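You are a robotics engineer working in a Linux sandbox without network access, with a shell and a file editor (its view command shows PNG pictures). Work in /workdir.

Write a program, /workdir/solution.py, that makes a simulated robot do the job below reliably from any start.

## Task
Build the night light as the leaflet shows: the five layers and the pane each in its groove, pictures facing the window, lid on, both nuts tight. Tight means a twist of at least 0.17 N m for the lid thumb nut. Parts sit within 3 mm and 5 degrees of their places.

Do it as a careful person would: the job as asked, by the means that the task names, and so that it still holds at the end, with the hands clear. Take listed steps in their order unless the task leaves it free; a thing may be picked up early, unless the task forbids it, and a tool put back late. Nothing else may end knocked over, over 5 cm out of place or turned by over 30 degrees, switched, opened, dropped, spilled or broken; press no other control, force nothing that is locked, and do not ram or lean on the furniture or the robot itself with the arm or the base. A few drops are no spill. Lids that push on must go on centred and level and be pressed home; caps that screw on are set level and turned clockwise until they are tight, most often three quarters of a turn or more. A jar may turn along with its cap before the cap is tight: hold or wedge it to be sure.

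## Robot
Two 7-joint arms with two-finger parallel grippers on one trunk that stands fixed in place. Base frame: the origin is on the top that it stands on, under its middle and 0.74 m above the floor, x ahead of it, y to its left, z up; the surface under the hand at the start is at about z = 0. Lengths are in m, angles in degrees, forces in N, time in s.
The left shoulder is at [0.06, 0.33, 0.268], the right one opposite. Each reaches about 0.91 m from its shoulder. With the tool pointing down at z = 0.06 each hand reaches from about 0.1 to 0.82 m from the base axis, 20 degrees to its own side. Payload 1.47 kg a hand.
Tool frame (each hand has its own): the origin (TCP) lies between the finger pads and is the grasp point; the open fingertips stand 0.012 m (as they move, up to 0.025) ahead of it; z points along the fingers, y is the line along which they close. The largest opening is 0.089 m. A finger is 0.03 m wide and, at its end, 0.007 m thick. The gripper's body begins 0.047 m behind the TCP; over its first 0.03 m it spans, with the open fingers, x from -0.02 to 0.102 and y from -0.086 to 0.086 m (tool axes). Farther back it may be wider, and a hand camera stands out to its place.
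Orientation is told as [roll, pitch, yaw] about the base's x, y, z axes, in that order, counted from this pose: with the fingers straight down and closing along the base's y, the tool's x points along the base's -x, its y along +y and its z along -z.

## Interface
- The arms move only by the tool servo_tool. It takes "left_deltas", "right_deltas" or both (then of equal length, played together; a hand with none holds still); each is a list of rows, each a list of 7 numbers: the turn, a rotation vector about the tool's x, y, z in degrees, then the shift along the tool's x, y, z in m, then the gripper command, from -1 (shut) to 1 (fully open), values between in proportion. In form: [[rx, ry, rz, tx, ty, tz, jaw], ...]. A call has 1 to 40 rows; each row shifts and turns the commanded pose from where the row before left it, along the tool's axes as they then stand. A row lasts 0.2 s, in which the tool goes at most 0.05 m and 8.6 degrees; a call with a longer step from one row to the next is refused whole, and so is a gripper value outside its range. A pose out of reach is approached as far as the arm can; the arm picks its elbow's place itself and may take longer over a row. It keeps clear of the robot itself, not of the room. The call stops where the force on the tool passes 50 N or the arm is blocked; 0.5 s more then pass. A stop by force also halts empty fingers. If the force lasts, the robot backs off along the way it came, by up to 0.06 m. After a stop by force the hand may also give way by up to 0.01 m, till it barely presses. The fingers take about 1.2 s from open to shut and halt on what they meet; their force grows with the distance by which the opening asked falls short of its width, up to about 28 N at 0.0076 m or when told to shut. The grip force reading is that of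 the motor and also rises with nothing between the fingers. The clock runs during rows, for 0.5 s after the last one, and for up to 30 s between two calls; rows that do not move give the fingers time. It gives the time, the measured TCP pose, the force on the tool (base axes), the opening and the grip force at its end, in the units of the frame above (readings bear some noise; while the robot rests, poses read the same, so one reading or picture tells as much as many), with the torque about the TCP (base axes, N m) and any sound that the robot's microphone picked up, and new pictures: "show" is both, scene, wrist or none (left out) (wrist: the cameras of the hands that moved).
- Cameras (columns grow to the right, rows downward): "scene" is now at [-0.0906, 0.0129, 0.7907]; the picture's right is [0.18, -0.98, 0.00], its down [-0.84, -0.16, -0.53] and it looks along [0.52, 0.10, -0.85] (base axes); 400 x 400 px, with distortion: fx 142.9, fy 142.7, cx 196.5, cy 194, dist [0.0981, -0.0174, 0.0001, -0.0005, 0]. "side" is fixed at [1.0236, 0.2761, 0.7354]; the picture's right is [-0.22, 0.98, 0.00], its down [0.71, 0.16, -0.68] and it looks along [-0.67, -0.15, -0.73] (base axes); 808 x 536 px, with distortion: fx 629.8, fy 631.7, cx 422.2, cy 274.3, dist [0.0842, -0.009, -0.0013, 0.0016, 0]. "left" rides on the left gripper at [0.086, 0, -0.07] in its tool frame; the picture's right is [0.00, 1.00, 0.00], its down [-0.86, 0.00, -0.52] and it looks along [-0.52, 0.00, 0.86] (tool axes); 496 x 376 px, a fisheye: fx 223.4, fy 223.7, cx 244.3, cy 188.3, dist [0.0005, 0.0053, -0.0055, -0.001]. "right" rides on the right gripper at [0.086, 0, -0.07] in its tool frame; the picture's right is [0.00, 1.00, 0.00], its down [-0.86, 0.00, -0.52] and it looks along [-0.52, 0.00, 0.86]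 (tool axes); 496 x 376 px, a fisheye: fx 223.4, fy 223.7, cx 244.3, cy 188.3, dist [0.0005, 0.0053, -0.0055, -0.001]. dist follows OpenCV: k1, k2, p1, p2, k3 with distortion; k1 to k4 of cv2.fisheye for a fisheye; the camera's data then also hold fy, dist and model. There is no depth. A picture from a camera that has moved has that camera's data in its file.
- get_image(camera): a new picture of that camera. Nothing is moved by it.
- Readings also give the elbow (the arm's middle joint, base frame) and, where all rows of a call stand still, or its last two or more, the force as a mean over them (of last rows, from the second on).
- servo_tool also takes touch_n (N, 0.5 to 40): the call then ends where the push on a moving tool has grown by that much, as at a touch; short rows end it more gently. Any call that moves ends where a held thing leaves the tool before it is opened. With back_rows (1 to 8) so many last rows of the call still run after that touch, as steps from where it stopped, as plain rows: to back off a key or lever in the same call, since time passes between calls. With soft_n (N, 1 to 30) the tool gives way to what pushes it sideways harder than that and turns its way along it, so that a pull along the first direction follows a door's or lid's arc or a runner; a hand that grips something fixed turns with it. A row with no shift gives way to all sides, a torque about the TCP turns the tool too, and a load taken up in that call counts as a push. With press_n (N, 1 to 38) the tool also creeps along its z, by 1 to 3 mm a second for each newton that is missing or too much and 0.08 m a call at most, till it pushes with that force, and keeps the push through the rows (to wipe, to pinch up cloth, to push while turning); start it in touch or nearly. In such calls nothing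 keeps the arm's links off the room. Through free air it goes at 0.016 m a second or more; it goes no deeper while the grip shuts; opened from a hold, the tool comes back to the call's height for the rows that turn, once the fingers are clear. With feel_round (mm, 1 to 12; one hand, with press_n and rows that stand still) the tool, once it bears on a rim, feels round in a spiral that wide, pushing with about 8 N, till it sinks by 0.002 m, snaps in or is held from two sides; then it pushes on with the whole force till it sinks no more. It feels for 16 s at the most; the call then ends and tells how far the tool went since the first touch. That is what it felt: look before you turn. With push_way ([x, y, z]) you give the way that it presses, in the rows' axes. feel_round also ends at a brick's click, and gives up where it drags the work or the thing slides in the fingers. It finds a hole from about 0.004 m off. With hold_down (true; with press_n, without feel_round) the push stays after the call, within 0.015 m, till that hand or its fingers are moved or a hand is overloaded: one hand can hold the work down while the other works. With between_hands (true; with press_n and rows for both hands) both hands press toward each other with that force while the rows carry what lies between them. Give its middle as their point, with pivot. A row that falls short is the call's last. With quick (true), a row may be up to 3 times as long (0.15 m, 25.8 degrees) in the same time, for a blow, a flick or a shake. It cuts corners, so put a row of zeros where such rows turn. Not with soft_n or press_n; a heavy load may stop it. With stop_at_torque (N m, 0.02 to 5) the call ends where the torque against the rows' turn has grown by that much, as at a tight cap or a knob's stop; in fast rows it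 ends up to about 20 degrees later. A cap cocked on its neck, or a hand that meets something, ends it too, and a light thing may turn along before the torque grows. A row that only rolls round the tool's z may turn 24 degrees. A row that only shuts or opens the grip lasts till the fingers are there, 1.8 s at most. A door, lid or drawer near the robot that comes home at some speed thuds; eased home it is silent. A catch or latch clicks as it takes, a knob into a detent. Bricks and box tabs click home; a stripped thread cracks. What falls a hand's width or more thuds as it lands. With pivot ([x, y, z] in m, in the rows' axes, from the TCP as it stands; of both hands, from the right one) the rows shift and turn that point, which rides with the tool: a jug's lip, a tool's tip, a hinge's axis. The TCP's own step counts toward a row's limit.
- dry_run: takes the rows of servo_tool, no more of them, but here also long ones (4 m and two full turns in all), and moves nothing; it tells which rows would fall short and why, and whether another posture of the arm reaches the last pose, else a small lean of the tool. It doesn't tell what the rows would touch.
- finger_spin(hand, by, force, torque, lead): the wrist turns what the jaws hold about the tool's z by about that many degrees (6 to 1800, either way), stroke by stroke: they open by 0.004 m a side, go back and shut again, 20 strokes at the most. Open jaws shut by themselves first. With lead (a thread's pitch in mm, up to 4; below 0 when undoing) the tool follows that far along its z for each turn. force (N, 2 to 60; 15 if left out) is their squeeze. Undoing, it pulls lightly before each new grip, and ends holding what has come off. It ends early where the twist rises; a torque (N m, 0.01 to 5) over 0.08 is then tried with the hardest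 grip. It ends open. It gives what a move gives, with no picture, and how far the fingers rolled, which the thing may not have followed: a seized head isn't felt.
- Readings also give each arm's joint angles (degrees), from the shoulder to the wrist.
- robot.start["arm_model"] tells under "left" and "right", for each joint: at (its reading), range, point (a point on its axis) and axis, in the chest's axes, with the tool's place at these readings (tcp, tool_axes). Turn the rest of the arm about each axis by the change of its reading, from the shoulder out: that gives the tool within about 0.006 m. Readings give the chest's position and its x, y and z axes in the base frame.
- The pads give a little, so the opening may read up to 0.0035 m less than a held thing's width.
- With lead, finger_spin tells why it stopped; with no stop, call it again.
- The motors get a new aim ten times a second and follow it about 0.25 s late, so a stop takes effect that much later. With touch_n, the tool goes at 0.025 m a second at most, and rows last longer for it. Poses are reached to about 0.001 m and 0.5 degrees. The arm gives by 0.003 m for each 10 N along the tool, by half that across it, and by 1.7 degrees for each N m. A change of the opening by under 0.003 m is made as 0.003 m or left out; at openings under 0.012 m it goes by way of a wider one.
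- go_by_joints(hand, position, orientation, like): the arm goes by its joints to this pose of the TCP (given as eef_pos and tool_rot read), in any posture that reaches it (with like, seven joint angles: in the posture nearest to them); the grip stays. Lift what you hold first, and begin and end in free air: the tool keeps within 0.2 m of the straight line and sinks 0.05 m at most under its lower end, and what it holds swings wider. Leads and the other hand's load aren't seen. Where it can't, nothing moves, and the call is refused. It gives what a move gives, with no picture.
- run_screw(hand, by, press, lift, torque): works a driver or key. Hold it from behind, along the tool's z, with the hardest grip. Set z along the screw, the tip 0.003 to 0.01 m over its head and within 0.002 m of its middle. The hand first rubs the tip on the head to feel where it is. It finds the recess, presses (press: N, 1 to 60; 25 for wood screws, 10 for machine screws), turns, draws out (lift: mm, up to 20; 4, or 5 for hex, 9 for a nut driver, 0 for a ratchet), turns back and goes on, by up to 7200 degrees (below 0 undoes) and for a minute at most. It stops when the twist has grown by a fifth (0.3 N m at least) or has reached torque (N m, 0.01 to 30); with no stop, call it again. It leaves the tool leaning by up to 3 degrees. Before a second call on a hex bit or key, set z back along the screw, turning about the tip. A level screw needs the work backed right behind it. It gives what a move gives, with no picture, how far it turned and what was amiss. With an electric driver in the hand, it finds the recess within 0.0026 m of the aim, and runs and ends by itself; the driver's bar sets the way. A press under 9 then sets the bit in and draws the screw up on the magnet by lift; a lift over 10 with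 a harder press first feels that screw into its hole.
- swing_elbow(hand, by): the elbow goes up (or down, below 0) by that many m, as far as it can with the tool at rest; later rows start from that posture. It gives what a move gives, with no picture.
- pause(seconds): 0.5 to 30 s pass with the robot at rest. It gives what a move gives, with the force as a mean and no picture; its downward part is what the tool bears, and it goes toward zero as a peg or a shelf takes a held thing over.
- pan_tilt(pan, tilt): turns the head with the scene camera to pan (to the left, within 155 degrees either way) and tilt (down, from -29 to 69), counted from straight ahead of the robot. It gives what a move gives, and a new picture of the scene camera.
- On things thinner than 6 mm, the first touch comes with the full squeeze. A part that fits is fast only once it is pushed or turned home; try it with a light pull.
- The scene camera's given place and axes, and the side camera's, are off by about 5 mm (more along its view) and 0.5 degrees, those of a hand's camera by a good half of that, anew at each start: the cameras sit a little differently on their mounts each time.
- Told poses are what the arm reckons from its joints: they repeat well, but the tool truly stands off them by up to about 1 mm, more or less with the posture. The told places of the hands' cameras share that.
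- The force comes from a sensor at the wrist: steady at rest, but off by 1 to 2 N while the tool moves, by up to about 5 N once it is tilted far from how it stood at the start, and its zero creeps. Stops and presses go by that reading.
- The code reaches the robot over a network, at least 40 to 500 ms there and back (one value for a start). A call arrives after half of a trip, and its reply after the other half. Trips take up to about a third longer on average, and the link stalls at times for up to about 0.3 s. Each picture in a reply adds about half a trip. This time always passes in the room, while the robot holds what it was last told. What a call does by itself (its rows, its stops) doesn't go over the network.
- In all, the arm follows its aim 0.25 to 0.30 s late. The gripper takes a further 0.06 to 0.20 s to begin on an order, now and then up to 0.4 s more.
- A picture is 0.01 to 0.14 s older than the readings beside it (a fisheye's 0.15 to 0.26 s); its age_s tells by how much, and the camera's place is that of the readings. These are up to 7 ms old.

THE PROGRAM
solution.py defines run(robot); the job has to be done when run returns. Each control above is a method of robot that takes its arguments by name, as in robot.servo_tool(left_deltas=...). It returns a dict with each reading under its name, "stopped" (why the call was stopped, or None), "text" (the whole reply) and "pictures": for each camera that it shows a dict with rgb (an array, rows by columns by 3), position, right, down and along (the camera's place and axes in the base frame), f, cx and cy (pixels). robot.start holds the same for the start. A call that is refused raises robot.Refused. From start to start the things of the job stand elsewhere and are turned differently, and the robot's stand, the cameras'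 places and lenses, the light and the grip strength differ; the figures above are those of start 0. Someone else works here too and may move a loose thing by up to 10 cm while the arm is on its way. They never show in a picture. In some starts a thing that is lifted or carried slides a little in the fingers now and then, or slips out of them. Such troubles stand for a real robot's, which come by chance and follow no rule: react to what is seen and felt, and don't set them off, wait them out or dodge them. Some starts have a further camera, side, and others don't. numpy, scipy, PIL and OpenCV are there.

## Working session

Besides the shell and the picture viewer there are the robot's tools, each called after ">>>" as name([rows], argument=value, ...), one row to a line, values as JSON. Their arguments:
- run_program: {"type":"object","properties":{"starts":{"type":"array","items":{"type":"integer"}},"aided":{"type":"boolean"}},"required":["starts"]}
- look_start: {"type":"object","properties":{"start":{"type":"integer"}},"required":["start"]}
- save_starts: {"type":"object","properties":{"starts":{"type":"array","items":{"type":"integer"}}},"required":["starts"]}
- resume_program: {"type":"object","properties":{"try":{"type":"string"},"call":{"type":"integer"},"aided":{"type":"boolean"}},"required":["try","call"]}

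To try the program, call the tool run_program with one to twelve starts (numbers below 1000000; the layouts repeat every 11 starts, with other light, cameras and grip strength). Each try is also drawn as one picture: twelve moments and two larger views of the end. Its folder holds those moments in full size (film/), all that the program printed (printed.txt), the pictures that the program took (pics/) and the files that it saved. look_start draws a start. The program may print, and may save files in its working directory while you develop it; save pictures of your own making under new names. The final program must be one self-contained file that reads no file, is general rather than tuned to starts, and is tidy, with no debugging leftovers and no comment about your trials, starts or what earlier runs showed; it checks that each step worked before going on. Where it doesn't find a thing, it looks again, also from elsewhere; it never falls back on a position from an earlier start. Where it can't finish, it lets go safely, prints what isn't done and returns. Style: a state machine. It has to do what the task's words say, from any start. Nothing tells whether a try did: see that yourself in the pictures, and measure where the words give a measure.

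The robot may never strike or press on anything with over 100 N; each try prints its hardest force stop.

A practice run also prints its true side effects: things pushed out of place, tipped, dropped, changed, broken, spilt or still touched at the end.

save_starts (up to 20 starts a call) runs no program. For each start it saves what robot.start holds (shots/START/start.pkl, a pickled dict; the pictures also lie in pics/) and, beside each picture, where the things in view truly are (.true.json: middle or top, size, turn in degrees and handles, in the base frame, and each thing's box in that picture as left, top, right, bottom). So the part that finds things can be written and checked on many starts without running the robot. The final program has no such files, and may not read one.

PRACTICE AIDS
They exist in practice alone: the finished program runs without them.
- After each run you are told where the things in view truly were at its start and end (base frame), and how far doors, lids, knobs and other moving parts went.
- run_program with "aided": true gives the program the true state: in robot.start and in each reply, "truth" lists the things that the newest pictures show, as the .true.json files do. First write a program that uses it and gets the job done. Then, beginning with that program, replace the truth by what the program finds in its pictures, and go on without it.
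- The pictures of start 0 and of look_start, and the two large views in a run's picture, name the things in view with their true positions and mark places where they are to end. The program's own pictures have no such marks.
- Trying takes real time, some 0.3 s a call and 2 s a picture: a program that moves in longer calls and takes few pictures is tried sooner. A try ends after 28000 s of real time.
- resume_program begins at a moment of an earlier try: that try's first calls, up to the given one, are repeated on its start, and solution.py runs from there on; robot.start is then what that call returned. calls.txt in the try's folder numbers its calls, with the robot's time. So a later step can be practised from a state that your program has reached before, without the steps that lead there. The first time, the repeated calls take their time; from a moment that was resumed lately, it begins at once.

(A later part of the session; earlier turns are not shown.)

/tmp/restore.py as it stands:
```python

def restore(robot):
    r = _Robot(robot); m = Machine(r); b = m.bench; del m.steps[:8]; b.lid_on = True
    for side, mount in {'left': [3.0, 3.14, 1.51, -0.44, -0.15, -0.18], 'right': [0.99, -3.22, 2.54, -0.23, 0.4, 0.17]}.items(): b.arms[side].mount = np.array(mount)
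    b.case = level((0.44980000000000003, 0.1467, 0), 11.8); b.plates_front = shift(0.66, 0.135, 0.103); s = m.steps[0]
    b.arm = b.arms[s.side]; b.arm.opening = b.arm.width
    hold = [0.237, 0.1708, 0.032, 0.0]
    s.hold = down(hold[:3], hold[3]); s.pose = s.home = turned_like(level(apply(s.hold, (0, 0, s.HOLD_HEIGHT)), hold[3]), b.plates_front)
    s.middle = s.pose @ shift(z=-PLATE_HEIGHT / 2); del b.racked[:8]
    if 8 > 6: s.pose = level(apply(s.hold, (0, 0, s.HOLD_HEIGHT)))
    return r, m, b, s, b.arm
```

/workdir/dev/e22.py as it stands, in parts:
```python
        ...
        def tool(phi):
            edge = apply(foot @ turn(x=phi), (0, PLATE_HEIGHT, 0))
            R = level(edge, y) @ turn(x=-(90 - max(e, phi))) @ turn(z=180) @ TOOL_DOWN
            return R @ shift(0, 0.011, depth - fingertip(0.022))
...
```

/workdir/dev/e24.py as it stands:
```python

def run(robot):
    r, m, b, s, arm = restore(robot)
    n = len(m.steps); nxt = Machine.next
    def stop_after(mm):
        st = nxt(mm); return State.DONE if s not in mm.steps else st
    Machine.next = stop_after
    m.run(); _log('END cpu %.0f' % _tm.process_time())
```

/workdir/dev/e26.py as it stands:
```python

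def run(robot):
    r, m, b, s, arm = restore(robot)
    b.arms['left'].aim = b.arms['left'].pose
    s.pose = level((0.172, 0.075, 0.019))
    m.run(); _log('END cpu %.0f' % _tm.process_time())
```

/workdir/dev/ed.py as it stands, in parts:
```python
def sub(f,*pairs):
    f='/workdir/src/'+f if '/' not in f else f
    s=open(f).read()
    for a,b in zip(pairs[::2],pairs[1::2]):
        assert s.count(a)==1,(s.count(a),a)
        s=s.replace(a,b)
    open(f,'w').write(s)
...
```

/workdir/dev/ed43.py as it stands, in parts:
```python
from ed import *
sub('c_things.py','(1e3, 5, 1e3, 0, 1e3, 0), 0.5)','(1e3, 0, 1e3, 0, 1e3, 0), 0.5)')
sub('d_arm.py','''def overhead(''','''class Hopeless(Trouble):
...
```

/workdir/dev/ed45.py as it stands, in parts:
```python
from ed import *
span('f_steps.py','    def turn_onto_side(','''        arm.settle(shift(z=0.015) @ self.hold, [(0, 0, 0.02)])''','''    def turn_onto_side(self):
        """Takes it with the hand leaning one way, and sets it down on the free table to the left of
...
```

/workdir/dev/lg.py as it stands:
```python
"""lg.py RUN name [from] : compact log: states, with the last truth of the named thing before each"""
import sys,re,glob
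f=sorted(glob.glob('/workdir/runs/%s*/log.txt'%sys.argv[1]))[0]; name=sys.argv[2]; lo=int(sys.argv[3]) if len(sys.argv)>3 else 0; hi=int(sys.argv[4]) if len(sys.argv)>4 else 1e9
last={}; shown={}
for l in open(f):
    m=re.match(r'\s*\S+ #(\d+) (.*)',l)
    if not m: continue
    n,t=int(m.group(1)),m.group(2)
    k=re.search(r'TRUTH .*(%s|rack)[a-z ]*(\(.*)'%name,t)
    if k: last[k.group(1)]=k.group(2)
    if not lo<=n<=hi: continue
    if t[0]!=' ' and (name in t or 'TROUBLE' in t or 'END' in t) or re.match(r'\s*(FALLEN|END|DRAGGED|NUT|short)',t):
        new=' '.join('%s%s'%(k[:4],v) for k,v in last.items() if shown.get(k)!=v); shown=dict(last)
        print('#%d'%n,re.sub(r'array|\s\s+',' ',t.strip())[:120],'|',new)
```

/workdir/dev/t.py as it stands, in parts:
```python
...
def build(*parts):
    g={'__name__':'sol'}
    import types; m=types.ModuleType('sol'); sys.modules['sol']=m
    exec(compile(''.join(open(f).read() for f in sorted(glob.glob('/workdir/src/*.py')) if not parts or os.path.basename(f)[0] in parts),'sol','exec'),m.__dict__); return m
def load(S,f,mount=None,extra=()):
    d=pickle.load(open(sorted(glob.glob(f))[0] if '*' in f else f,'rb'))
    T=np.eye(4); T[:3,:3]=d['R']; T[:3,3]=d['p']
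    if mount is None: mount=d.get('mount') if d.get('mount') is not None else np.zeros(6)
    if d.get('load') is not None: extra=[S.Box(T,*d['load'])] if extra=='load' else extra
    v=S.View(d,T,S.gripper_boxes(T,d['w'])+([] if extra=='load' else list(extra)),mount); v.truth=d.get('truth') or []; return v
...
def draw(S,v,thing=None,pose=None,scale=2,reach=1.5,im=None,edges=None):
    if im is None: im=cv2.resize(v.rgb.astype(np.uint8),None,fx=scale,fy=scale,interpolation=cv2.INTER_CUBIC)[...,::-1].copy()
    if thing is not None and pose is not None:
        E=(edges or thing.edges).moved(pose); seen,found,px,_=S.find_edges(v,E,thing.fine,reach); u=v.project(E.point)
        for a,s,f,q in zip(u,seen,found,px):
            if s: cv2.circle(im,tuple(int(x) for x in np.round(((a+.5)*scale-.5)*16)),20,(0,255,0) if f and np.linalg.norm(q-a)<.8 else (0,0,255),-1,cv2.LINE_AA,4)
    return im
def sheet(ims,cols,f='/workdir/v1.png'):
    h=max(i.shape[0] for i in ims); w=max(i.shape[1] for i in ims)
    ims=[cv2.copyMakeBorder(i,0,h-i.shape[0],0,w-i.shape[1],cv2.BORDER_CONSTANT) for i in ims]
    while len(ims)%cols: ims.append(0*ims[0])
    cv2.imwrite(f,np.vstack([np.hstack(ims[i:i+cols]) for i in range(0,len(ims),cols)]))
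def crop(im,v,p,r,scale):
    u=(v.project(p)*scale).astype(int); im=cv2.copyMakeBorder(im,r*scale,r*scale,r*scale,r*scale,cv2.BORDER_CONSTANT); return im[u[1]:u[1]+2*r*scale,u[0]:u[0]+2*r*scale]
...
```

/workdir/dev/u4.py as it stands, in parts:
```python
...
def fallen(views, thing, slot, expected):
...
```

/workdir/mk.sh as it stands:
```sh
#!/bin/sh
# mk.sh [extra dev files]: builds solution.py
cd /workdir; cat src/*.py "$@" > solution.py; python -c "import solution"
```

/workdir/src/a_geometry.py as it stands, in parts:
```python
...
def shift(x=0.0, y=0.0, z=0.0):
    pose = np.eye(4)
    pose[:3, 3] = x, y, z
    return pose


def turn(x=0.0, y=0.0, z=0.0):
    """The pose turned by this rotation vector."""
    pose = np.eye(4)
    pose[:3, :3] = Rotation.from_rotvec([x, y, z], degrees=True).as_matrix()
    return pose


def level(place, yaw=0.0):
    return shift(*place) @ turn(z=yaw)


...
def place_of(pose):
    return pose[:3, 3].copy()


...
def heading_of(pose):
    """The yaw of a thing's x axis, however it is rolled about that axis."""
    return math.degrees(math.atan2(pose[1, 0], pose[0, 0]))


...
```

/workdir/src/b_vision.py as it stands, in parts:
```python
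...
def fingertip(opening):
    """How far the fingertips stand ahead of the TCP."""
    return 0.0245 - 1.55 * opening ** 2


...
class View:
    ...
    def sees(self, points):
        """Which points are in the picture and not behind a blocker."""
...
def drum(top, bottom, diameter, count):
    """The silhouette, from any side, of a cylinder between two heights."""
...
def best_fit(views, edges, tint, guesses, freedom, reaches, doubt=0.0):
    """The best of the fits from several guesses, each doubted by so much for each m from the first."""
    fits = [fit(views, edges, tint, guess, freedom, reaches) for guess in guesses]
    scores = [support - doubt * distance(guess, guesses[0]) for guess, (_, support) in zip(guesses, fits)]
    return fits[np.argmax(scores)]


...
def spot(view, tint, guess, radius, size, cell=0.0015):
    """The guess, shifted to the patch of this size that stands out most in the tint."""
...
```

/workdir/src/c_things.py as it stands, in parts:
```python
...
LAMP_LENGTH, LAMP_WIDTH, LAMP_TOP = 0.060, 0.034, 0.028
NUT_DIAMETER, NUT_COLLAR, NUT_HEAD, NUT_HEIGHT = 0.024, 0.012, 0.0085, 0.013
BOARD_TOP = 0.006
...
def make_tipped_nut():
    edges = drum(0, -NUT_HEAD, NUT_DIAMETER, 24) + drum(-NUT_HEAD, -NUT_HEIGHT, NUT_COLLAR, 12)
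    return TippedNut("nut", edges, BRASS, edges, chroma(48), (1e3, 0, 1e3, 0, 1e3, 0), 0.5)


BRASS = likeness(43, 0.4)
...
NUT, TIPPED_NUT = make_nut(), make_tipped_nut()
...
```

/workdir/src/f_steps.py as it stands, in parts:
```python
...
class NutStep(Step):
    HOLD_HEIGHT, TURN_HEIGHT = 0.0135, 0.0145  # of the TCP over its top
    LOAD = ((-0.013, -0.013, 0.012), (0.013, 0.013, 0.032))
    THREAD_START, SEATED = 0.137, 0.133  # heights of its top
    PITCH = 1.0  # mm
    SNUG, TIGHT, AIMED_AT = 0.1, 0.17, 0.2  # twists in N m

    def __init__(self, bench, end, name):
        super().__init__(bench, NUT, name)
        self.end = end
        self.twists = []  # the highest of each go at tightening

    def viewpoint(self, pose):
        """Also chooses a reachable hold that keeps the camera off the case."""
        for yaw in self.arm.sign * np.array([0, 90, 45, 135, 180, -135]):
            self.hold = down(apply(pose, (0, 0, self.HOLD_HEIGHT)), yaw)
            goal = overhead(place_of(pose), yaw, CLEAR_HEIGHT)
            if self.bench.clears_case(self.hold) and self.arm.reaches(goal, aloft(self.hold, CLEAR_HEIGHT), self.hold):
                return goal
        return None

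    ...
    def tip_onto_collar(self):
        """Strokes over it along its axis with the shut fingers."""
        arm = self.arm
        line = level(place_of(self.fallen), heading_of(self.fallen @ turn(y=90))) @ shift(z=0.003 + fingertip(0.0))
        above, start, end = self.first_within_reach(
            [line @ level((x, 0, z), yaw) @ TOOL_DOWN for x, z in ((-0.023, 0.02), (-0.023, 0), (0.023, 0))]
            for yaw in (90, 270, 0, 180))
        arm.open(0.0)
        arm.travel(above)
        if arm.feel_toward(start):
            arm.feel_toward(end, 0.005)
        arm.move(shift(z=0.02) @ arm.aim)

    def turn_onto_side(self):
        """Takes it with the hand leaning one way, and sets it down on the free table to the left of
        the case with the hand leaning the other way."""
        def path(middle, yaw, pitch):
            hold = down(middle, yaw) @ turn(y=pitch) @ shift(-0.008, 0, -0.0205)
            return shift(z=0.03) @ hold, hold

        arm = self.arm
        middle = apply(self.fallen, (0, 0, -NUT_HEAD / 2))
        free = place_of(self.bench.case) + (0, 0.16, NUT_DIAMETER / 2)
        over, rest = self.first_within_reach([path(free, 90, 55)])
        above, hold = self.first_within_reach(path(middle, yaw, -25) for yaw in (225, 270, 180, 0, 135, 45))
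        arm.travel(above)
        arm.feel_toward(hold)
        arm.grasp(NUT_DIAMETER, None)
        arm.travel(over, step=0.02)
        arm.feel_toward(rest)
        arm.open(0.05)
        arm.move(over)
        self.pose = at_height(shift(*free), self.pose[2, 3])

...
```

>>> resume_program(try="045_start49", call=423, aided=true)

```text
start 49: the program ran to its end; ended at 1341 s after 879 calls; force stops 0; side effects: none; picture: runs/046_start49/film.png
truly, at the start (base frame, m): night light case middle [0.449, 0.146, 0.066], turned -167.0 degrees; sky layer middle [0.67, 0.134, 0.054], turned -180.0 degrees; mountain layer middle [0.67, 0.02, 0.054], turned -180.0 degrees; forest layer middle [0.67, 0.21, 0.054], turned -180.0 degrees; cottage layer middle [0.67, 0.058, 0.054], turned -180.0 degrees; meadow layer middle [0.67, 0.172, 0.054], turned -180.0 degrees; night light pane middle [0.67, 0.096, 0.054], turned -180.0 degrees; lamp lid middle [0.18, 0.068, 0.03], turned 171.0 degrees; lid thumb nut middle [0.236, 0.17, 0.013], turned 81.0 degrees; lid thumb nut middle [0.157, 0.182, 0.013], turned 81.0 degrees; night light leaflet middle [0.495, -0.162, 0.133], turned 171.0 degrees; lamp lid board middle [0.187, 0.112, 0.008], turned 171.0 degrees; layer rack middle [0.67, 0.115, 0.008], turned -180.0 degrees
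truly, at the end (base frame, m): night light case middle [0.45, 0.146, 0.066], turned -168.0 degrees; lamp lid middle [0.45, 0.147, 0.126], turned 12.0 degrees; lid thumb nut middle [0.449, 0.308, 0.012], turned 1.0 degrees; lid thumb nut middle [0.529, 0.163, 0.127], turned -101.0 degrees; night light leaflet middle [0.495, -0.162, 0.133], turned 171.0 degrees
second nut, RIGHT: the right hand has no room to right it
second nut, FIND: the left hand finds no nut within its reach
second nut, FIND: the right hand finds no nut within its reach
second nut, FIND: the left hand finds no nut within its reach
second nut, FIND: the right hand finds no nut within its reach
second nut, FIND: the left hand finds no nut within its reach
second nut, FIND: the right hand finds no nut within its reach
second nut, FIND: the left hand finds no nut within its reach
second nut, FIND: the right hand finds no nut within its reach
Not done: second nut
```

```bash
cd /workdir && python dev/lg.py 046 nut
```

```text
#0 second nut FIND | nut(0.529, 0.163, 0.127) 0
#8 second nut PICK | rack(0.67, 0.115, 0.008) 180.0 0
#12 second nut RIGHT | 
#13 TROUBLE the right hand has no room to right it -> FIND | 
#13 second nut FIND | 
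#25 second nut PICK | 
#29 second nut RIGHT | 
#44 second nut FIND | nut(0.449, 0.308, 0.012) 90
#131 TROUBLE the left hand finds no nut within its reach -> FIND | 
#131 second nut FIND | 
#241 TROUBLE the right hand finds no nut within its reach -> FIND | 
#241 second nut FIND | 
#347 TROUBLE the left hand finds no nut within its reach -> FIND | 
#347 second nut FIND | 
#453 TROUBLE the right hand finds no nut within its reach -> FIND | 
#453 second nut FIND | 
#559 TROUBLE the left hand finds no nut within its reach -> FIND | 
#559 second nut FIND | 
#665 TROUBLE the right hand finds no nut within its reach -> FIND | 
#665 second nut FIND | 
#771 TROUBLE the left hand finds no nut within its reach -> FIND | 
#771 second nut FIND | 
#877 TROUBLE the right hand finds no nut within its reach -> FINISH | 
#877 second nut FINISH | 
#879 END cpu 59 | 
```

```bash
cd /workdir && awk -F'#' '{split($2,a," "); if (a[1]>=29 && a[1]<=131) print}' runs/046_start49/log.txt | grep -v "TRUTH [a-z]* layer\|fit nut" | cut -c1-140 | head -60; cd dev; cat > u12.py <<'EOF'
from t import *
S=build('a','b','c'); globals().update({k:v for k,v in vars(S).items() if k[0]!='_'})
ims=[]
for i in range(5,20):
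    v=load(S,'/workdir/runs/046_start49/v%03d.pkl'%i); q=np.array((0.449,0.308,0.012))
    if not v.sees(q[None])[0]: continue
    g=level((*v.tool[:2,3],0.018)); m=spot(v,BRASS,g,0.27,NUT_DIAMETER); m2=spot(v,BRASS,level((0.45,0.3,0.018)),0.12,NUT_DIAMETER)
    print(i,place_of(v.tool)*1000,place_of(m)*1000,place_of(m2)*1000); ims.append(crop(draw(S,v,scale=4),v,q,30,4))
sheet(ims,6)
EOF
python u12.py
```

```text
 664.0 #29   look 4 left [174.   76.5  66.3] y0.0 r[-0.6  0.3]
 664.0 #29     fit hole [4] [171.8  75.9  18.5] y-0.0 r[0. 0.] sup 0.75 
 664.0 #29     fit hole [4] [171.8  75.9  18.5] y-0.0 r[0. 0.] sup 0.75 
 664.0 #29 second nut RIGHT
 676.4 #35     stop [0.1754, 0.0773, 0.033] [0.2, -24.7, -134.9] F [0.3, -0.2, 0.8] [0.05, 0.01, -0.02] w 0.05 J7 45.4 stopped in row 10 (le
 676.4 #35       TRUTH nut (0.172, 0.075, 0.012) 180
 677.2 #36     felt True [172.3  76.9  32.9] y-134.8 r[-24.7   0.2] goal z 33.2
 678.7 #37       TRUTH nut (0.173, 0.075, 0.013) 179
 678.7 #37       TRUTH lamp lid board (0.19, 0.108, 0.008) 173.0 0
 678.7 #37     jaws 0.0 0.0232 T -0.02
 687.7 #40       TRUTH nut (0.45, 0.305, 0.042) 100
 690.1 #41     stop [0.4491, 0.3272, 0.0268] [-0.2, 54.7, 89.8] F [-0.1, -0.2, 0.7] [0.02, 0.03, -0.02] w 0.0232 J7 -110.4 stopped in row 9 
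 690.1 #41       TRUTH nut (0.449, 0.305, 0.021) 100
 691.1 #42     stop [0.4493, 0.3272, 0.0268] [-0.2, 54.7, 89.8] F [0.2, 0.0, 0.3] [-0.01, 0.02, -0.02] w 0.0232 J7 -110.3 stopped in row 2 (
 691.1 #42       TRUTH nut (0.45, 0.305, 0.021) 100
 691.1 #42     felt False [449.3 327.2  26.8] y90.0 r[54.7 -0.1] goal z 17.2
 692.5 #43       TRUTH nut (0.449, 0.308, 0.012) 90
 692.5 #43     jaws 0.05 0.0504 T 0.0
 693.2 #44 second nut FIND
 694.0 #45     jaws 0.05 0.0504 T 0.0
 700.1 #51   look 5 left [535.8 307.9 180.7] y-0.1 r[ 0.1 -0.1]
 704.3 #56   look 6 left [258.5  77.2 182. ] y-0.1 r[ 0.  -0.1]
 708.4 #60   look 7 left [420.4 152.4 341. ] y89.9 r[ 0.3 -0. ]
 713.0 #65   look 8 left [536.1 301.8 179.9] y0.2 r[ 0.3 -0.2]
 718.6 #67       TRUTH yellow t-shirt (0.846, -0.152, 0.023) None None
 719.6 #69   look 9 left [600.6 132.  260.1] y179.8 r[0.  0.4]
 726.4 #74   look 10 left [537.3 312.  180.2] y-0.0 r[ 0.  -0.5]
 733.2 #78   look 11 left [301.4 152.2 301.1] y180.0 r[0.1 0.2]
 740.0 #83   look 12 left [534.4 303.1 179.7] y0.1 r[ 0.  -0.3]
 742.3 #87   look 13 left [451.1 282.  260.8] y0.1 r[ 0.1 -0.3]
 744.9 #92   look 14 left [534.7 302.7 180.6] y0.1 r[ 0.  -0.3]
 748.3 #96   look 15 left [301.2 121.4 241.9] y44.9 r[ 0.3 -0.2]
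 752.0 #101   look 16 left [535.3 304.6 180.2] y-0.1 r[ 0.1 -0.4]
 754.0 #106   look 17 left [536.6 307.8 180.1] y-0.1 r[ 0.1 -0.4]
 758.4 #111   look 18 left [259.2  79.9 182.1] y-0.1 r[ 0.1 -0.4]
 765.0 #115   look 19 left [421.2 152.4 341.2] y89.9 r[0.1 0.2]
 769.6 #119   look 20 left [601.3 132.  260.6] y179.7 r[-0.1  0.3]
 773.5 #123   look 21 left [301.7 152.6 300.6] y-179.8 r[-0.1  0.2]
 780.4 #127   look 22 left [450.7 281.8 259. ] y0.2 r[ 0.2 -0.5]
 785.4 #131   look 23 left [300.3 121.9 240.6] y44.9 r[ 0.3 -0.3]
 785.4 #131 TROUBLE the left hand finds no nut within its reach -> FIND
 785.4 #131 second nut FIND
5 [535.8 307.9 180.7] [606.3  37.9  18. ] [450.  307.5  18. ]
6 [258.5  77.2 182. ] [447.5 306.7  18. ] [447. 306.  18.]
7 [420.4 152.4 341. ] [577.9 200.4  18. ] [570. 201.  18.]
8 [536.1 301.8 179.9] [612.6  31.8  18. ] [448.5 307.5  18. ]
9 [600.6 132.  260.1] [452.1 306.   18. ] [451.5 306.   18. ]
10 [537.3 312.  180.2] [448.8 307.5  18. ] [448.5 307.5  18. ]
11 [301.4 152.2 301.1] [445.4 305.2  18. ] [445.5 306.   18. ]
12 [534.4 303.1 179.7] [613.9  33.1  18. ] [450.  307.5  18. ]
13 [451.1 282.  260.8] [371.6  49.5  18. ] [448.5 306.   18. ]
14 [534.7 302.7 180.6] [612.7  32.7  18. ] [450.  307.5  18. ]
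15 [301.2 121.4 241.9] [446.7 304.4  18. ] [447.  304.5  18. ]
16 [535.3 304.6 180.2] [608.8  34.6  18. ] [450.  307.5  18. ]
17 [536.6 307.8 180.1] [607.1  37.8  18. ] [448.5 307.5  18. ]
18 [259.2  79.9 182.1] [448.2 306.4  18. ] [447. 306.  18.]
19 [421.2 152.4 341.2] [578.7 198.9  18. ] [570. 201.  18.]
```

View /workdir/v1.png

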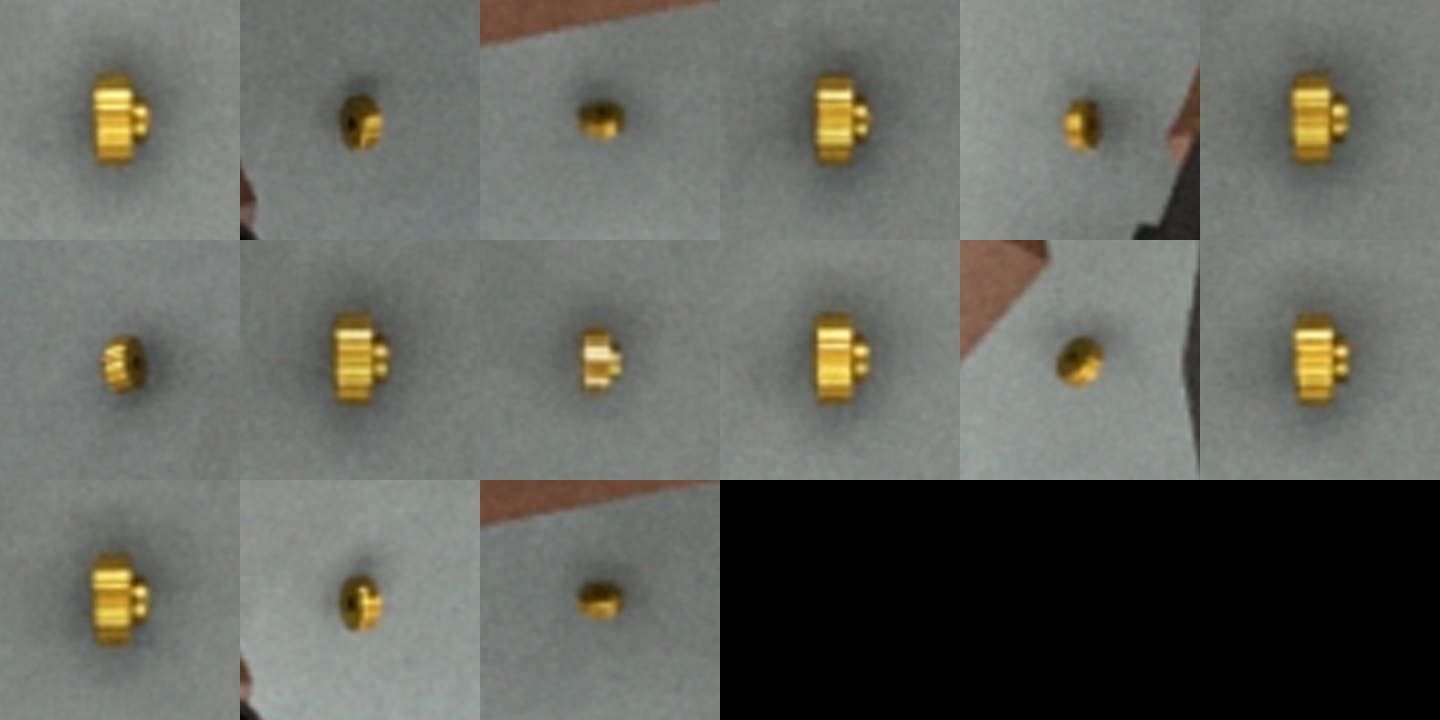

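```bash
cd /workdir/dev && cat > u12.py <<'EOF'
from t import *
import re
S=build('a','b','c'); globals().update({k:v for k,v in vars(S).items() if k[0]!='_'})
D=[('046_start49',i,(0.449,0.308)) for i in (5,10,17,6,9,13,15)]+[('039_start49',1,(0.183,0.09)),('045_start49',9,(0.183,0.09))]
ims=[]
for r,i,q in D:
    v=load(S,'/workdir/runs/%s/v%03d.pkl'%(r,i)); m=spot(v,BRASS,level((*q,0.018)),0.12,NUT_DIAMETER); out=[]
    G=[m@turn(z=yaw)@turn(x=90)@shift(z=NUT_HEAD/2) for yaw in range(0,360,30)]
    for collar,n in ((0.012,24),(0.010,24),(0.011,24)):
        E=drum(0,-NUT_HEAD,NUT_DIAMETER,n)+drum(-NUT_HEAD,-NUT_HEIGHT,collar,n//2)
        for fr in ((1e3,0,1e3,0,1e3,0),(1e3,8,1e3,0,1e3,0)):
            p,s=best_fit([v],E,NUT.fine,G,fr,(6,3,1.5)); out.append('%.2f/%4.0f'%(s,heading_of(p@turn(y=90))))
            if collar==0.012 and fr[1]==0 and i in (5,10,1,9): ims.append(crop(draw(S,v,NUT,p,scale=8,edges=E),v,place_of(p),22,8))
    print(r,i,*out)
sheet(ims,5)
EOF
python u12.py
```

```text
046_start49 5 0.69/  91 0.88/  91 0.77/  92 0.90/  91 0.83/  91 0.88/  91
046_start49 10 0.68/  91 0.82/  91 0.72/  92 0.84/  91 0.68/  91 0.88/  91
046_start49 17 0.75/  91 0.85/  90 0.85/  91 0.90/  90 0.79/  91 0.88/  91
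046_start49 6 0.72/  96 0.70/  72 0.78/  94 0.68/  67 0.74/  97 0.70/  70
046_start49 9 0.80/  87 0.92/  93 0.76/  92 0.88/  91 0.76/  93 0.90/  92
046_start49 13 0.70/  91 0.76/  90 0.76/  91 0.78/  90 0.76/  90 0.76/  90
046_start49 15 0.84/ 100 0.90/  95 0.90/ 100 0.90/  95 0.88/ 100 0.90/  96
039_start49 1 0.69/  56 0.73/  55 0.65/  55 0.73/  55 0.67/  55 0.71/  55
045_start49 9 0.88/  55 0.86/  55 0.84/  55 0.84/  55 0.86/  55 0.88/  55
```

View /workdir/v1.png

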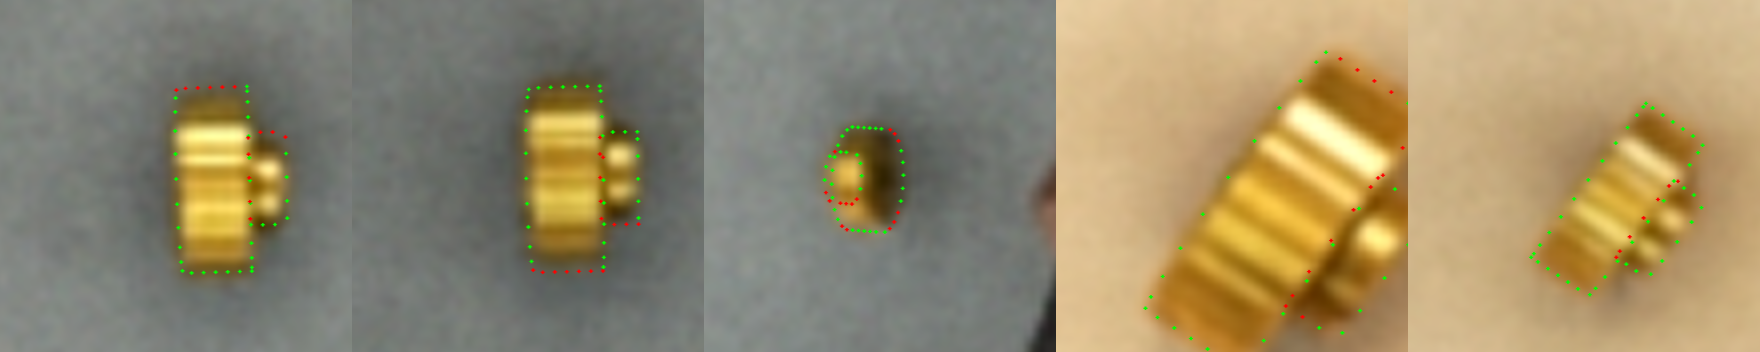

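```bash
cd /workdir/dev && python - <<'EOF'
from ed import *
sub('f_steps.py','np.array([0, 90, 45, 135, 180, -135])','np.array([0, 90, 45, 135, 180, -135, -90, -45])','(0, 0.16, NUT_DIAMETER / 2)','(0, 0.17, NUT_DIAMETER / 2)')
sub('c_things.py','(1e3, 0, 1e3, 0, 1e3, 0), 0.5)','(1e3, 8, 1e3, 0, 1e3, 0), 0.55)','0.024, 0.012, 0.0085, 0.013','0.024, 0.011, 0.0085, 0.013')
sub('f_steps.py','''        line = level(place_of(self.fallen), heading_of(self.fallen @ turn(y=90))) @ shift(z=0.003 + fingertip(0.0))
''','''        line = level((*self.fallen[:2, 3], self.STROKE_HEIGHT + fingertip(0.0)), heading_of(self.fallen @ turn(y=90)))
''','''    PITCH = 1.0  # mm
''','''    STROKE_HEIGHT = 0.021  # meets a nut on its side and misses an upright one, on the board or the table
    PITCH = 1.0  # mm
''')
EOF
cd .. && python dev/res.py 027_start49 368 dev/e26.py
```

```text
8 {'left': [3.0, 3.14, 1.51, -0.44, -0.15, -0.18], 'right': [0.99, -3.22, 2.54, -0.23, 0.4, 0.17]} (0.44980000000000003, 0.1467, 11.8) [0.237, 0.1708, 0.032, 0.0]
```

>>> resume_program(try="045_start49", call=423, aided=true)

```text
start 49: the program ran to its end; ended at 949 s after 173 calls; force stops 0; side effects: none; picture: runs/047_start49/film.png
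truly, at the start (base frame, m): night light case middle [0.449, 0.146, 0.066], turned -167.0 degrees; sky layer middle [0.67, 0.134, 0.054], turned -180.0 degrees; mountain layer middle [0.67, 0.02, 0.054], turned -180.0 degrees; forest layer middle [0.67, 0.21, 0.054], turned -180.0 degrees; cottage layer middle [0.67, 0.058, 0.054], turned -180.0 degrees; meadow layer middle [0.67, 0.172, 0.054], turned -180.0 degrees; night light pane middle [0.67, 0.096, 0.054], turned -180.0 degrees; lamp lid middle [0.18, 0.068, 0.03], turned 171.0 degrees; lid thumb nut middle [0.236, 0.17, 0.013], turned 81.0 degrees; lid thumb nut middle [0.157, 0.182, 0.013], turned 81.0 degrees; night light leaflet middle [0.495, -0.162, 0.133], turned 171.0 degrees; lamp lid board middle [0.187, 0.112, 0.008], turned 171.0 degrees; layer rack middle [0.67, 0.115, 0.008], turned -180.0 degrees
truly, at the end (base frame, m): night light case middle [0.445, 0.148, 0.066], turned -170.0 degrees; lamp lid middle [0.445, 0.148, 0.126], turned 10.0 degrees; lid thumb nut middle [0.365, 0.134, 0.127], turned -71.0 degrees; lid thumb nut middle [0.525, 0.161, 0.127], turned -103.0 degrees; night light leaflet middle [0.495, -0.162, 0.133], turned 171.0 degrees
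second nut, RIGHT: the right hand has no room to right it
```

```bash
cd /workdir && python dev/lg.py 047 nut; grep "turn \|short" runs/047*/log.txt | cut -c1-120 | tail -12
```

```text
#0 second nut FIND | nut(0.529, 0.163, 0.127) 0
#8 second nut PICK | rack(0.67, 0.115, 0.008) 180.0 0
#12 second nut RIGHT | 
#13 TROUBLE the right hand has no room to right it -> FIND | 
#13 second nut FIND | 
#25 second nut PICK | 
#29 second nut RIGHT | 
#43 second nut FIND | nut(0.449, 0.319, 0.012) 90
#106 second nut RIGHT | 
#113 second nut FIND | nut(0.449, 0.335, 0.007) 0
#126 second nut PICK | 
#137 second nut AIM | nut(0.448, 0.334, 0.047) 0
#148 second nut PLACE | 
#151 second nut RUN_DOWN | nut(0.37, 0.13, 0.131) 0
#154 second nut TIGHTEN | nut(0.525, 0.161, 0.127) 0
#160 second nut CHECK | 
#171 second nut NEXT | 
#173 END cpu 4 | 
 933.1 #157     turn 0.17 [-0.2, 0.0, 0.5] 0.0232 0.1477 [-170.0, -63.0, -103.0]
 933.9 #158     turn 0.15 [0.0, -0.3, 0.1] 0.0232 0.1477 [-170.0, -66.0, -103.0]
 934.7 #159     turn 0.26 [-0.3, 0.0, 0.6] 0.0232 0.1477 [-170.0, -68.0, -103.0]
 935.4 #160     turn 0.21 [0.3, -0.1, 0.2] 0.0232 0.1477 [-170.0, -71.0, -103.0]
```

```bash
cd /workdir && cp -r src dev/src_047 && python dev/res.py 029_start108 243 dev/e24.py
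```

```text
4 {'left': [2.84, 0.73, 3.55, 0.07, -0.03, -0.27]} (0.45039999999999997, 0.11090000000000001, -24.9) [0.6688, 0.1718, 0.1098, 179.8]
```

>>> resume_program(try="029_start108", call=243, aided=true)

```text
start 108: the program ran to its end; ended at 1205 s after 593 calls; force stops 0; side effects: none; picture: runs/048_start108/film.png
truly, at the start (base frame, m): night light case middle [0.451, 0.111, 0.066], turned 155.0 degrees; sky layer middle [0.67, 0.134, 0.054], turned -180.0 degrees; mountain layer middle [0.67, 0.02, 0.054], turned -180.0 degrees; forest layer middle [0.67, 0.21, 0.054], turned -180.0 degrees; cottage layer middle [0.67, 0.058, 0.054], turned -180.0 degrees; meadow layer middle [0.67, 0.172, 0.054], turned -180.0 degrees; night light pane middle [0.67, 0.096, 0.054], turned -180.0 degrees; lamp lid middle [0.183, 0.108, 0.03], turned 173.0 degrees; lid thumb nut middle [0.237, 0.212, 0.013], turned 83.0 degrees; lid thumb nut middle [0.158, 0.222, 0.013], turned 83.0 degrees; night light leaflet middle [0.307, -0.126, 0.133], turned 178.0 degrees; lamp lid board middle [0.189, 0.152, 0.008], turned 173.0 degrees
truly, at the end (base frame, m): night light case middle [0.451, 0.111, 0.066], turned 155.0 degrees; sky layer middle [0.436, 0.078, 0.062], turned 155.0 degrees; mountain layer middle [0.442, 0.09, 0.062], turned 155.0 degrees; forest layer middle [0.448, 0.105, 0.062], turned 155.0 degrees; cottage layer middle [0.454, 0.118, 0.062], turned 155.0 degrees; meadow layer middle [0.374, 0.145, 0.089], turned 66.0 degrees; night light pane middle [0.466, 0.146, 0.062], turned 155.0 degrees; lamp lid middle [0.183, 0.108, 0.03], turned 173.0 degrees; lid thumb nut middle [0.237, 0.212, 0.013], turned 83.0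 degrees; lid thumb nut middle [0.158, 0.222, 0.013], turned 83.0 degrees; night light leaflet middle [0.307, -0.126, 0.133], turned 178.0 degrees
Other plates are in the way of the fallen meadow layer, so they go in first.
meadow layer, RIGHT: the left hand didn't get where it should
meadow layer, FIND: the right hand didn't get where it should
meadow layer, FIND: the left hand finds no meadow layer within its reach
meadow layer, FIND: the right hand didn't get where it should
meadow layer, FIND: the left hand finds no meadow layer within its reach
meadow layer, FIND: the right hand didn't get where it should
meadow layer, FIND: the left hand finds no meadow layer within its reach
meadow layer, FIND: the right hand didn't get where it should
meadow layer, FIND: the left hand finds no meadow layer within its reach
Not done: meadow layer, lid, first nut, second nut
```

```bash
cd /workdir && python dev/lg.py 048 meadow | grep -v "END \[\|FIND | $\|RIGHT | $"; python dev/res.py 027_start47 162 dev/e24.py
```

```text
#0 meadow layer FIND | mead(0.671, 0.134, 0.045) 180.0 53 rack(0.67, 0.115, 0.008) 180.0 0
#10 FALLEN ( ([669.9, 133.6, 44.9]), 'tilt 53 head -0 top',  ([670., 94., 75.])) | 
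#10 meadow layer POSTPONE | 
#40 meadow layer FIND | mead(0.671, 0.12, 0.018) 180.0 90 rack(0.67, 0.111, 0.008) 180.0 0
#50 FALLEN ( ([669.9, 120.1, 17.2]), 'tilt 90 head -0 top',  ([670., 71., 17.])) | 
#57 DRAGGED [670.1 150.8 17. ] y-0.4 r[0. 0.] -0.000 0.057 | mead(0.673, 0.171, 0.018) 179.0 90 rack(0.67, 0.112, 0.008) 180.0 0
#68 FALLEN ( ([671.5, 171. , 17.2]), 'tilt 90 head -1 top',  ([671., 121., 17.])) | 
#75 DRAGGED [671. 140.3 17.1] y-0.4 r[0. 0.] -0.002 0.031 | mead(0.659, 0.167, 0.018) -180.0 90 rack(0.67, 0.131, 0.008) 180.0 0
#86 FALLEN ( ([658.3, 166.7, 17.9]), 'tilt 90 head 0 top',  ([659., 117., 18.])) | 
#93 DRAGGED [658.1 197.3 17.8] y-0.3 r[0. 0.] 0.012 0.029 | mead(0.669, 0.186, 0.018) -180.0 90
#104 FALLEN ( ([668.6, 185.9, 16.9]), 'tilt 90 head 0 top',  ([669., 136., 17.])) | 
#111 DRAGGED [668.7 155.2 17. ] y-0.3 r[0. 0.] 0.002 0.035 | mead(0.671, 0.196, 0.018) -180.0 90
#122 FALLEN ( ([670.3, 196. , 17.4]), 'tilt 91 head 0 top',  ([670., 146., 17.])) | 
#129 DRAGGED [670.3 165.3 17.1] y-0.3 r[0. 0.] -0.000 0.026 | mead(0.673, 0.205, 0.018) -180.0 90
#140 FALLEN ( ([671.5, 204.8, 17.2]), 'tilt 90 head 0 top',  ([672., 155., 17.])) | 
#147 DRAGGED [671.6 174.1 17.1] y-0.3 r[0. 0.] -0.001 0.016 | mead(0.673, 0.214, 0.018) -180.0 90
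#158 FALLEN ( ([671.9, 213.7, 17.4]), 'tilt 91 head 0 top',  ([672., 164., 17.])) | 
#171 meadow layer REGRIP | mead(0.673, 0.19, 0.098) -180.0 140
#182 meadow layer FIND | mead(0.672, 0.189, 0.018) 180.0 90
#193 FALLEN ( ([671.1, 189.1, 17.2]), 'tilt 90 head -0 top',  ([671., 239., 17.])) | 
#202 DRAGGED [670.9 158.4 17.1] y-0.3 r[0. 0.] -0.001 0.032 | mead(0.649, 0.258, 0.018) -143.0 90 rack(0.671, 0.154, 0.008) -180.0 0
#213 FALLEN ( ([649.4, 258. , 18.9]), 'tilt 89 head 37 top',  ([620., 298., 20.])) | 
#222 TROUBLE the left hand didn't get where it should -> FIND | mead(0.649, 0.263, 0.053) -143.0 44 rack(0.672, 0.152, 0.008) -180.0 0
#258 short [0.5726, 0.1461, 0.2003] [-0.1, 0.1, -108.3] [37.7, 64.1, 24.4, 23.9, -21.7, 93.7, -24.4] | mead(0.498, 0.421, 0.369) -180.0 0
#259 short [0.5707, 0.1452, 0.2059] [-0.1, 0.1, -108.2] [38.0, 63.6, 23.4, 23.7, -20.8, 94.3, -24.6] | 
#273 FALLEN None | mead(0.374, 0.145, 0.089) 66.0 165
#336 short [0.5307, 0.1609, 0.2581] [-0.4, 0.1, -139.7] [40.7, 61.1, 30.6, 20.1, -26.6, 101.0, 10.8] | 
#337 short [0.5295, 0.1604, 0.2615] [-0.4, 0.1, -139.6] [39.9, 58.7, 28.7, 24.0, -24.2, 99.6, 11.0] | 
#351 FALLEN None | 
#438 short [0.5303, 0.1622, 0.2562] [-0.1, 0.1, -139.7] [39.8, 59.2, 29.7, 24.3, -25.4, 99.2, 11.5] | 
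#439 short [0.53, 0.1603, 0.2603] [-0.1, 0.1, -139.7] [39.5, 58.5, 29.8, 24.9, -25.4, 99.2, 11.5] | 
#453 FALLEN None | 
#516 short [0.531, 0.1612, 0.2557] [-0.1, 0.0, -139.8] [39.9, 59.7, 30.1, 23.4, -25.9, 99.5, 11.3] | 
#517 short [0.5307, 0.16, 0.2613] [0.0, 0.2, -139.7] [40.4, 59.8, 29.3, 22.1, -25.5, 100.4, 10.9] | 
#531 FALLEN None | 
#591 TROUBLE the left hand finds no meadow layer within its reach -> FINISH | 
#591 meadow layer FINISH | 
#593 END cpu 184 | 
4 {'left': [1.43, 0.8, -0.2, -0.16, 0.18, 0.02]} (0.462, 0.1278, 18.4) [0.6692, 0.1752, 0.1095, -179.2]
```

>>> resume_program(try="027_start47", call=162, aided=true)

```text
start 47: the program ran to its end; ended at 341 s after 52 calls; force stops 0; side effects: none; picture: runs/049_start47/film.png
truly, at the start (base frame, m): night light case middle [0.462, 0.128, 0.066], turned -162.0 degrees; sky layer middle [0.67, 0.138, 0.054], turned -179.0 degrees; mountain layer middle [0.672, 0.024, 0.054], turned -179.0 degrees; forest layer middle [0.668, 0.214, 0.054], turned -179.0 degrees; cottage layer middle [0.671, 0.062, 0.054], turned -179.0 degrees; meadow layer middle [0.669, 0.176, 0.054], turned -179.0 degrees; night light pane middle [0.671, 0.1, 0.054], turned -179.0 degrees; lamp lid middle [0.24, 0.124, 0.03], turned -174.0 degrees; lid thumb nut middle [0.268, 0.238, 0.013], turned 96.0 degrees; lid thumb nut middle [0.189, 0.229, 0.013], turned 96.0 degrees; night light leaflet middle [0.421, -0.149, 0.133], turned -176.0 degrees; lamp lid board middle [0.235, 0.169, 0.008], turned -174.0 degrees; layer rack middle [0.67, 0.119, 0.008], turned -179.0 degrees
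truly, at the end (base frame, m): night light case middle [0.462, 0.128, 0.066], turned -162.0 degrees; sky layer middle [0.475, 0.093, 0.062], turned -162.0 degrees; mountain layer middle [0.47, 0.108, 0.062], turned -162.0 degrees; forest layer middle [0.465, 0.122, 0.062], turned -162.0 degrees; cottage layer middle [0.46, 0.136, 0.062], turned -162.0 degrees; meadow layer middle [0.455, 0.149, 0.062], turned -162.0 degrees; night light pane middle [0.671, 0.1, 0.054], turned -179.0 degrees; lamp lid middle [0.24, 0.124, 0.03], turned -174.0 degrees; lid thumb nut middle [0.268, 0.238, 0.013], turned 96.0 degrees; lid thumb nut middle [0.189, 0.229, 0.013], turned 96.0 degrees; lamp lid board middle [0.235, 0.169, 0.008], turned -174.0 degrees; night light leaflet middle [0.421, -0.149, 0.133], turned -176.0 degrees; layer rack middle [0.67, 0.119, 0.008], turned -179.0 degrees
```

```bash
cd /workdir && python dev/lg.py 049 meadow | grep -v "END \[\|FIND | $\|RIGHT | $"; python dev/res.py 029_start44 194 dev/e24.py
```

```text
#0 meadow layer FIND | mead(0.67, 0.222, 0.018) -179.0 90 rack(0.67, 0.119, 0.008) -179.0 0
#11 FALLEN ( ([668.8, 222. , 17. ]), 'tilt 90 head 1 top',  ([668., 272., 17.])) | 
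#24 meadow layer REGRIP | mead(0.67, 0.191, 0.092) -179.0 41
#35 meadow layer AIM | mead(0.67, 0.165, 0.194) -179.0 0
#46 meadow layer PLACE | mead(0.456, 0.15, 0.172) -161.0 1
#48 meadow layer CHECK | mead(0.455, 0.149, 0.062) -162.0 0
#52 meadow layer NEXT | 
#52 END cpu 10 | 
5 {'left': [-0.51, 0.28, 0.93, -0.33, 0.03, 0.05]} (0.4572, 0.1459, -2.5) [0.6688999999999999, 0.0958, 0.1097, 180.0]
```

>>> resume_program(try="029_start44", call=194, aided=true)

```text
start 44: the program ran to its end; ended at 345 s after 59 calls; force stops 0; side effects: none; picture: runs/050_start44/film.png
truly, at the start (base frame, m): night light case middle [0.457, 0.146, 0.066], turned 177.0 degrees; sky layer middle [0.67, 0.134, 0.054], turned -180.0 degrees; mountain layer middle [0.67, 0.02, 0.054], turned -180.0 degrees; forest layer middle [0.67, 0.21, 0.054], turned -180.0 degrees; cottage layer middle [0.67, 0.058, 0.054], turned -180.0 degrees; meadow layer middle [0.67, 0.172, 0.054], turned -180.0 degrees; night light pane middle [0.67, 0.096, 0.054], turned -180.0 degrees; lamp lid middle [0.184, 0.079, 0.03], turned 168.0 degrees; lid thumb nut middle [0.246, 0.178, 0.013], turned 78.0 degrees; lid thumb nut middle [0.168, 0.195, 0.013], turned 78.0 degrees; night light leaflet middle [0.458, -0.155, 0.133], turned 172.0 degrees; lamp lid board middle [0.193, 0.123, 0.008], turned 168.0 degrees; layer rack middle [0.67, 0.115, 0.008], turned -180.0 degrees
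truly, at the end (base frame, m): night light case middle [0.457, 0.146, 0.066], turned 177.0 degrees; sky layer middle [0.456, 0.108, 0.062], turned 177.0 degrees; mountain layer middle [0.456, 0.123, 0.062], turned 177.0 degrees; forest layer middle [0.457, 0.139, 0.062], turned 177.0 degrees; cottage layer middle [0.457, 0.154, 0.062], turned 177.0 degrees; meadow layer middle [0.457, 0.169, 0.062], turned 177.0 degrees; night light pane middle [0.458, 0.184, 0.062], turned 177.0 degrees; lamp lid middle [0.184, 0.079, 0.03], turned 168.0 degrees; lid thumb nut middle [0.246, 0.178, 0.013], turned 78.0 degrees; lid thumb nut middle [0.168, 0.195, 0.013], turned 78.0 degrees; lamp lid board middle [0.193, 0.123, 0.008], turned 168.0 degrees; layer rack middle [0.67, 0.115, 0.008], turned 180.0 degrees; night light leaflet middle [0.458, -0.155, 0.133], turned 172.0 degrees
pane, AIM: it doesn't sit in the hand as it should
pane, AIM: it doesn't sit in the hand as it should
pane, AIM: it doesn't sit in the hand as it should
```

```bash
cd /workdir && python dev/lg.py 050 pane | grep -v "END \[\|FIND | $\|RIGHT | $"
```

```text
#0 pane FIND | pane(0.671, 0.097, 0.059) 180.0 5 rack(0.67, 0.115, 0.008) 180.0 0
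#8 pane PICK | 
#14 pane AIM | pane(0.671, 0.096, 0.2) 180.0 5
#20 TROUBLE it doesn't sit in the hand as it should -> AIM | pane(0.46, 0.183, 0.186) 177.0 5
#20 pane AIM | 
#27 TROUBLE it doesn't sit in the hand as it should -> AIM | pane(0.46, 0.182, 0.186) 177.0 5
#27 pane AIM | 
#34 TROUBLE it doesn't sit in the hand as it should -> REGRIP | pane(0.46, 0.183, 0.186) 177.0 5
#34 pane REGRIP | 
#45 pane AIM | pane(0.668, 0.107, 0.193) -180.0 0
#53 pane PLACE | pane(0.459, 0.183, 0.171) 178.0 0
#55 pane CHECK | pane(0.458, 0.184, 0.062) 177.0 0
#59 pane NEXT | 
#59 END cpu 1 | 
```

```bash
cd /workdir && awk -F'#' '{split($2,a," "); if ((a[1]>=69 && a[1]<=75) || (a[1]>=194 && a[1]<=202) || (a[1]>=214 && a[1]<=222)) print}' runs/048_start108/log.txt | grep -v "fit \|look" | cut -c1-175; grep "look" runs/048_start108/log.txt | awk -F'#' '{split($2,a," "); if (a[1]>=55 && a[1]<=215) printf "%s:%s ", a[1], a[3]}'
```

```text
 426.2 #69     jaws 0.0 0.0 T 0.01
 430.4 #71       TRUTH meadow layer (0.669, 0.164, 0.018) 179.0 90
 433.7 #72     stop [0.6713, 0.14, 0.0403] [0.1, 0.0, -90.5] F [0.0, 0.4, 0.0] [-0.05, -0.01, 0.01] w 0.0 J7 92.9 stopped in row 14 (left hand): the force on the tool changed 
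 433.7 #72       TRUTH meadow layer (0.659, 0.144, 0.017) 180.0 90
 434.8 #73     stop [0.6711, 0.1402, 0.0403] [0.1, 0.0, -90.5] F [0.1, 0.5, -0.2] [-0.06, 0.01, 0.01] w 0.0 J7 92.9 stopped in row 1 (left hand): the force on the tool changed
 434.8 #73       TRUTH meadow layer (0.659, 0.145, 0.018) 180.0 90
 434.8 #73     felt False [671.1 140.2  40.3] y-90.5 r[0.  0.1] goal z 37.6
 438.8 #74       TRUTH meadow layer (0.659, 0.164, 0.017) 180.0 90
 438.8 #74       TRUTH layer rack (0.67, 0.131, 0.008) 180.0 0
 440.1 #75       TRUTH meadow layer (0.659, 0.167, 0.018) -180.0 90
 440.1 #75   DRAGGED [671.  140.3  17.1] y-0.4 r[0. 0.] -0.002 0.031
 440.1 #75 meadow layer FIND
 664.8 #194     jaws 0.0 0.0 T 0.03
 672.1 #197     stop [0.6762, 0.1638, 0.052] [0.6, -0.3, -89.9] F [2.8, 2.5, 3.8] [-0.24, 0.29, 0.01] w 0.0 J7 93.7 stopped in row 13 (left hand): the force on the tool change
 672.1 #197       TRUTH meadow layer (0.652, 0.222, 0.019) -148.0 92
 672.1 #197       TRUTH layer rack (0.67, 0.13, 0.008) 180.0 0
 672.8 #198     stop [0.6684, 0.1582, 0.0405] [-0.6, -0.1, -90.5] F [-1.1, 0.8, 2.4] [-0.02, -0.05, 0.05] w 0.0 J7 93.7 stopped in row 1 (left hand): the force on the tool cha
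 672.8 #198       TRUTH meadow layer (0.651, 0.23, 0.018) -142.0 90
 674.0 #199     stop [0.6706, 0.1578, 0.0403] [0.3, 0.1, -90.0] F [-1.4, 0.8, 2.4] [-0.09, -0.02, 0.0] w 0.0 J7 94.3 stopped in row 2 (left hand): the force on the tool change
 674.0 #199       TRUTH meadow layer (0.651, 0.23, 0.017) -142.0 90
 675.0 #200     stop [0.6708, 0.1579, 0.0404] [-0.2, 0.0, -90.5] F [-0.1, 0.4, -0.1] [-0.07, -0.05, 0.03] w 0.0 J7 93.8 stopped in row 1 (left hand): the force on the tool cha
 675.0 #200       TRUTH meadow layer (0.651, 0.23, 0.018) -142.0 90
 675.0 #200     felt False [670.8 157.9  40.4] y-90.5 r[ 0.  -0.2] goal z 37.6
 679.0 #201       TRUTH meadow layer (0.65, 0.255, 0.017) -142.0 90
 679.0 #201       TRUTH layer rack (0.671, 0.153, 0.008) -180.0 0
 680.4 #202       TRUTH meadow layer (0.649, 0.258, 0.018) -143.0 90
 680.4 #202       TRUTH layer rack (0.671, 0.154, 0.008) -180.0 0
 680.4 #202   DRAGGED [670.9 158.4  17.1] y-0.3 r[0. 0.] -0.001 0.032
 680.4 #202 meadow layer FIND
 704.6 #214     jaws 0.03 0.03 T 0.02
 711.4 #217     felt True [619.9 315.4  33.8] y-143.1 r[ 0.  39.9] goal z 36.4
 713.2 #218     felt True [620.3 297.6  34. ] y-143.1 r[ 0.  39.8] goal z 36.4
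 714.7 #219       TRUTH meadow layer (0.651, 0.254, 0.019) -143.0 88
 714.7 #219     jaws 0.0 0.0124 T -0.04
 716.1 #220       TRUTH meadow layer (0.651, 0.255, 0.03) -143.0 75
 717.5 #221       TRUTH meadow layer (0.65, 0.255, 0.04) -143.0 63
 718.8 #222       TRUTH meadow layer (0.649, 0.263, 0.053) -143.0 44
 718.8 #222       TRUTH layer rack (0.672, 0.152, 0.008) -180.0 0
 718.8 #222 TROUBLE the left hand didn't get where it should -> FIND
 718.8 #222 meadow layer FIND
62:12 65:13 68:14 80:15 83:16 86:17 98:18 101:19 104:20 116:21 119:22 122:23 134:24 137:25 140:26 152:27 155:28 158:29 187:30 190:31 193:32 207:33 210:34 213:35 
```

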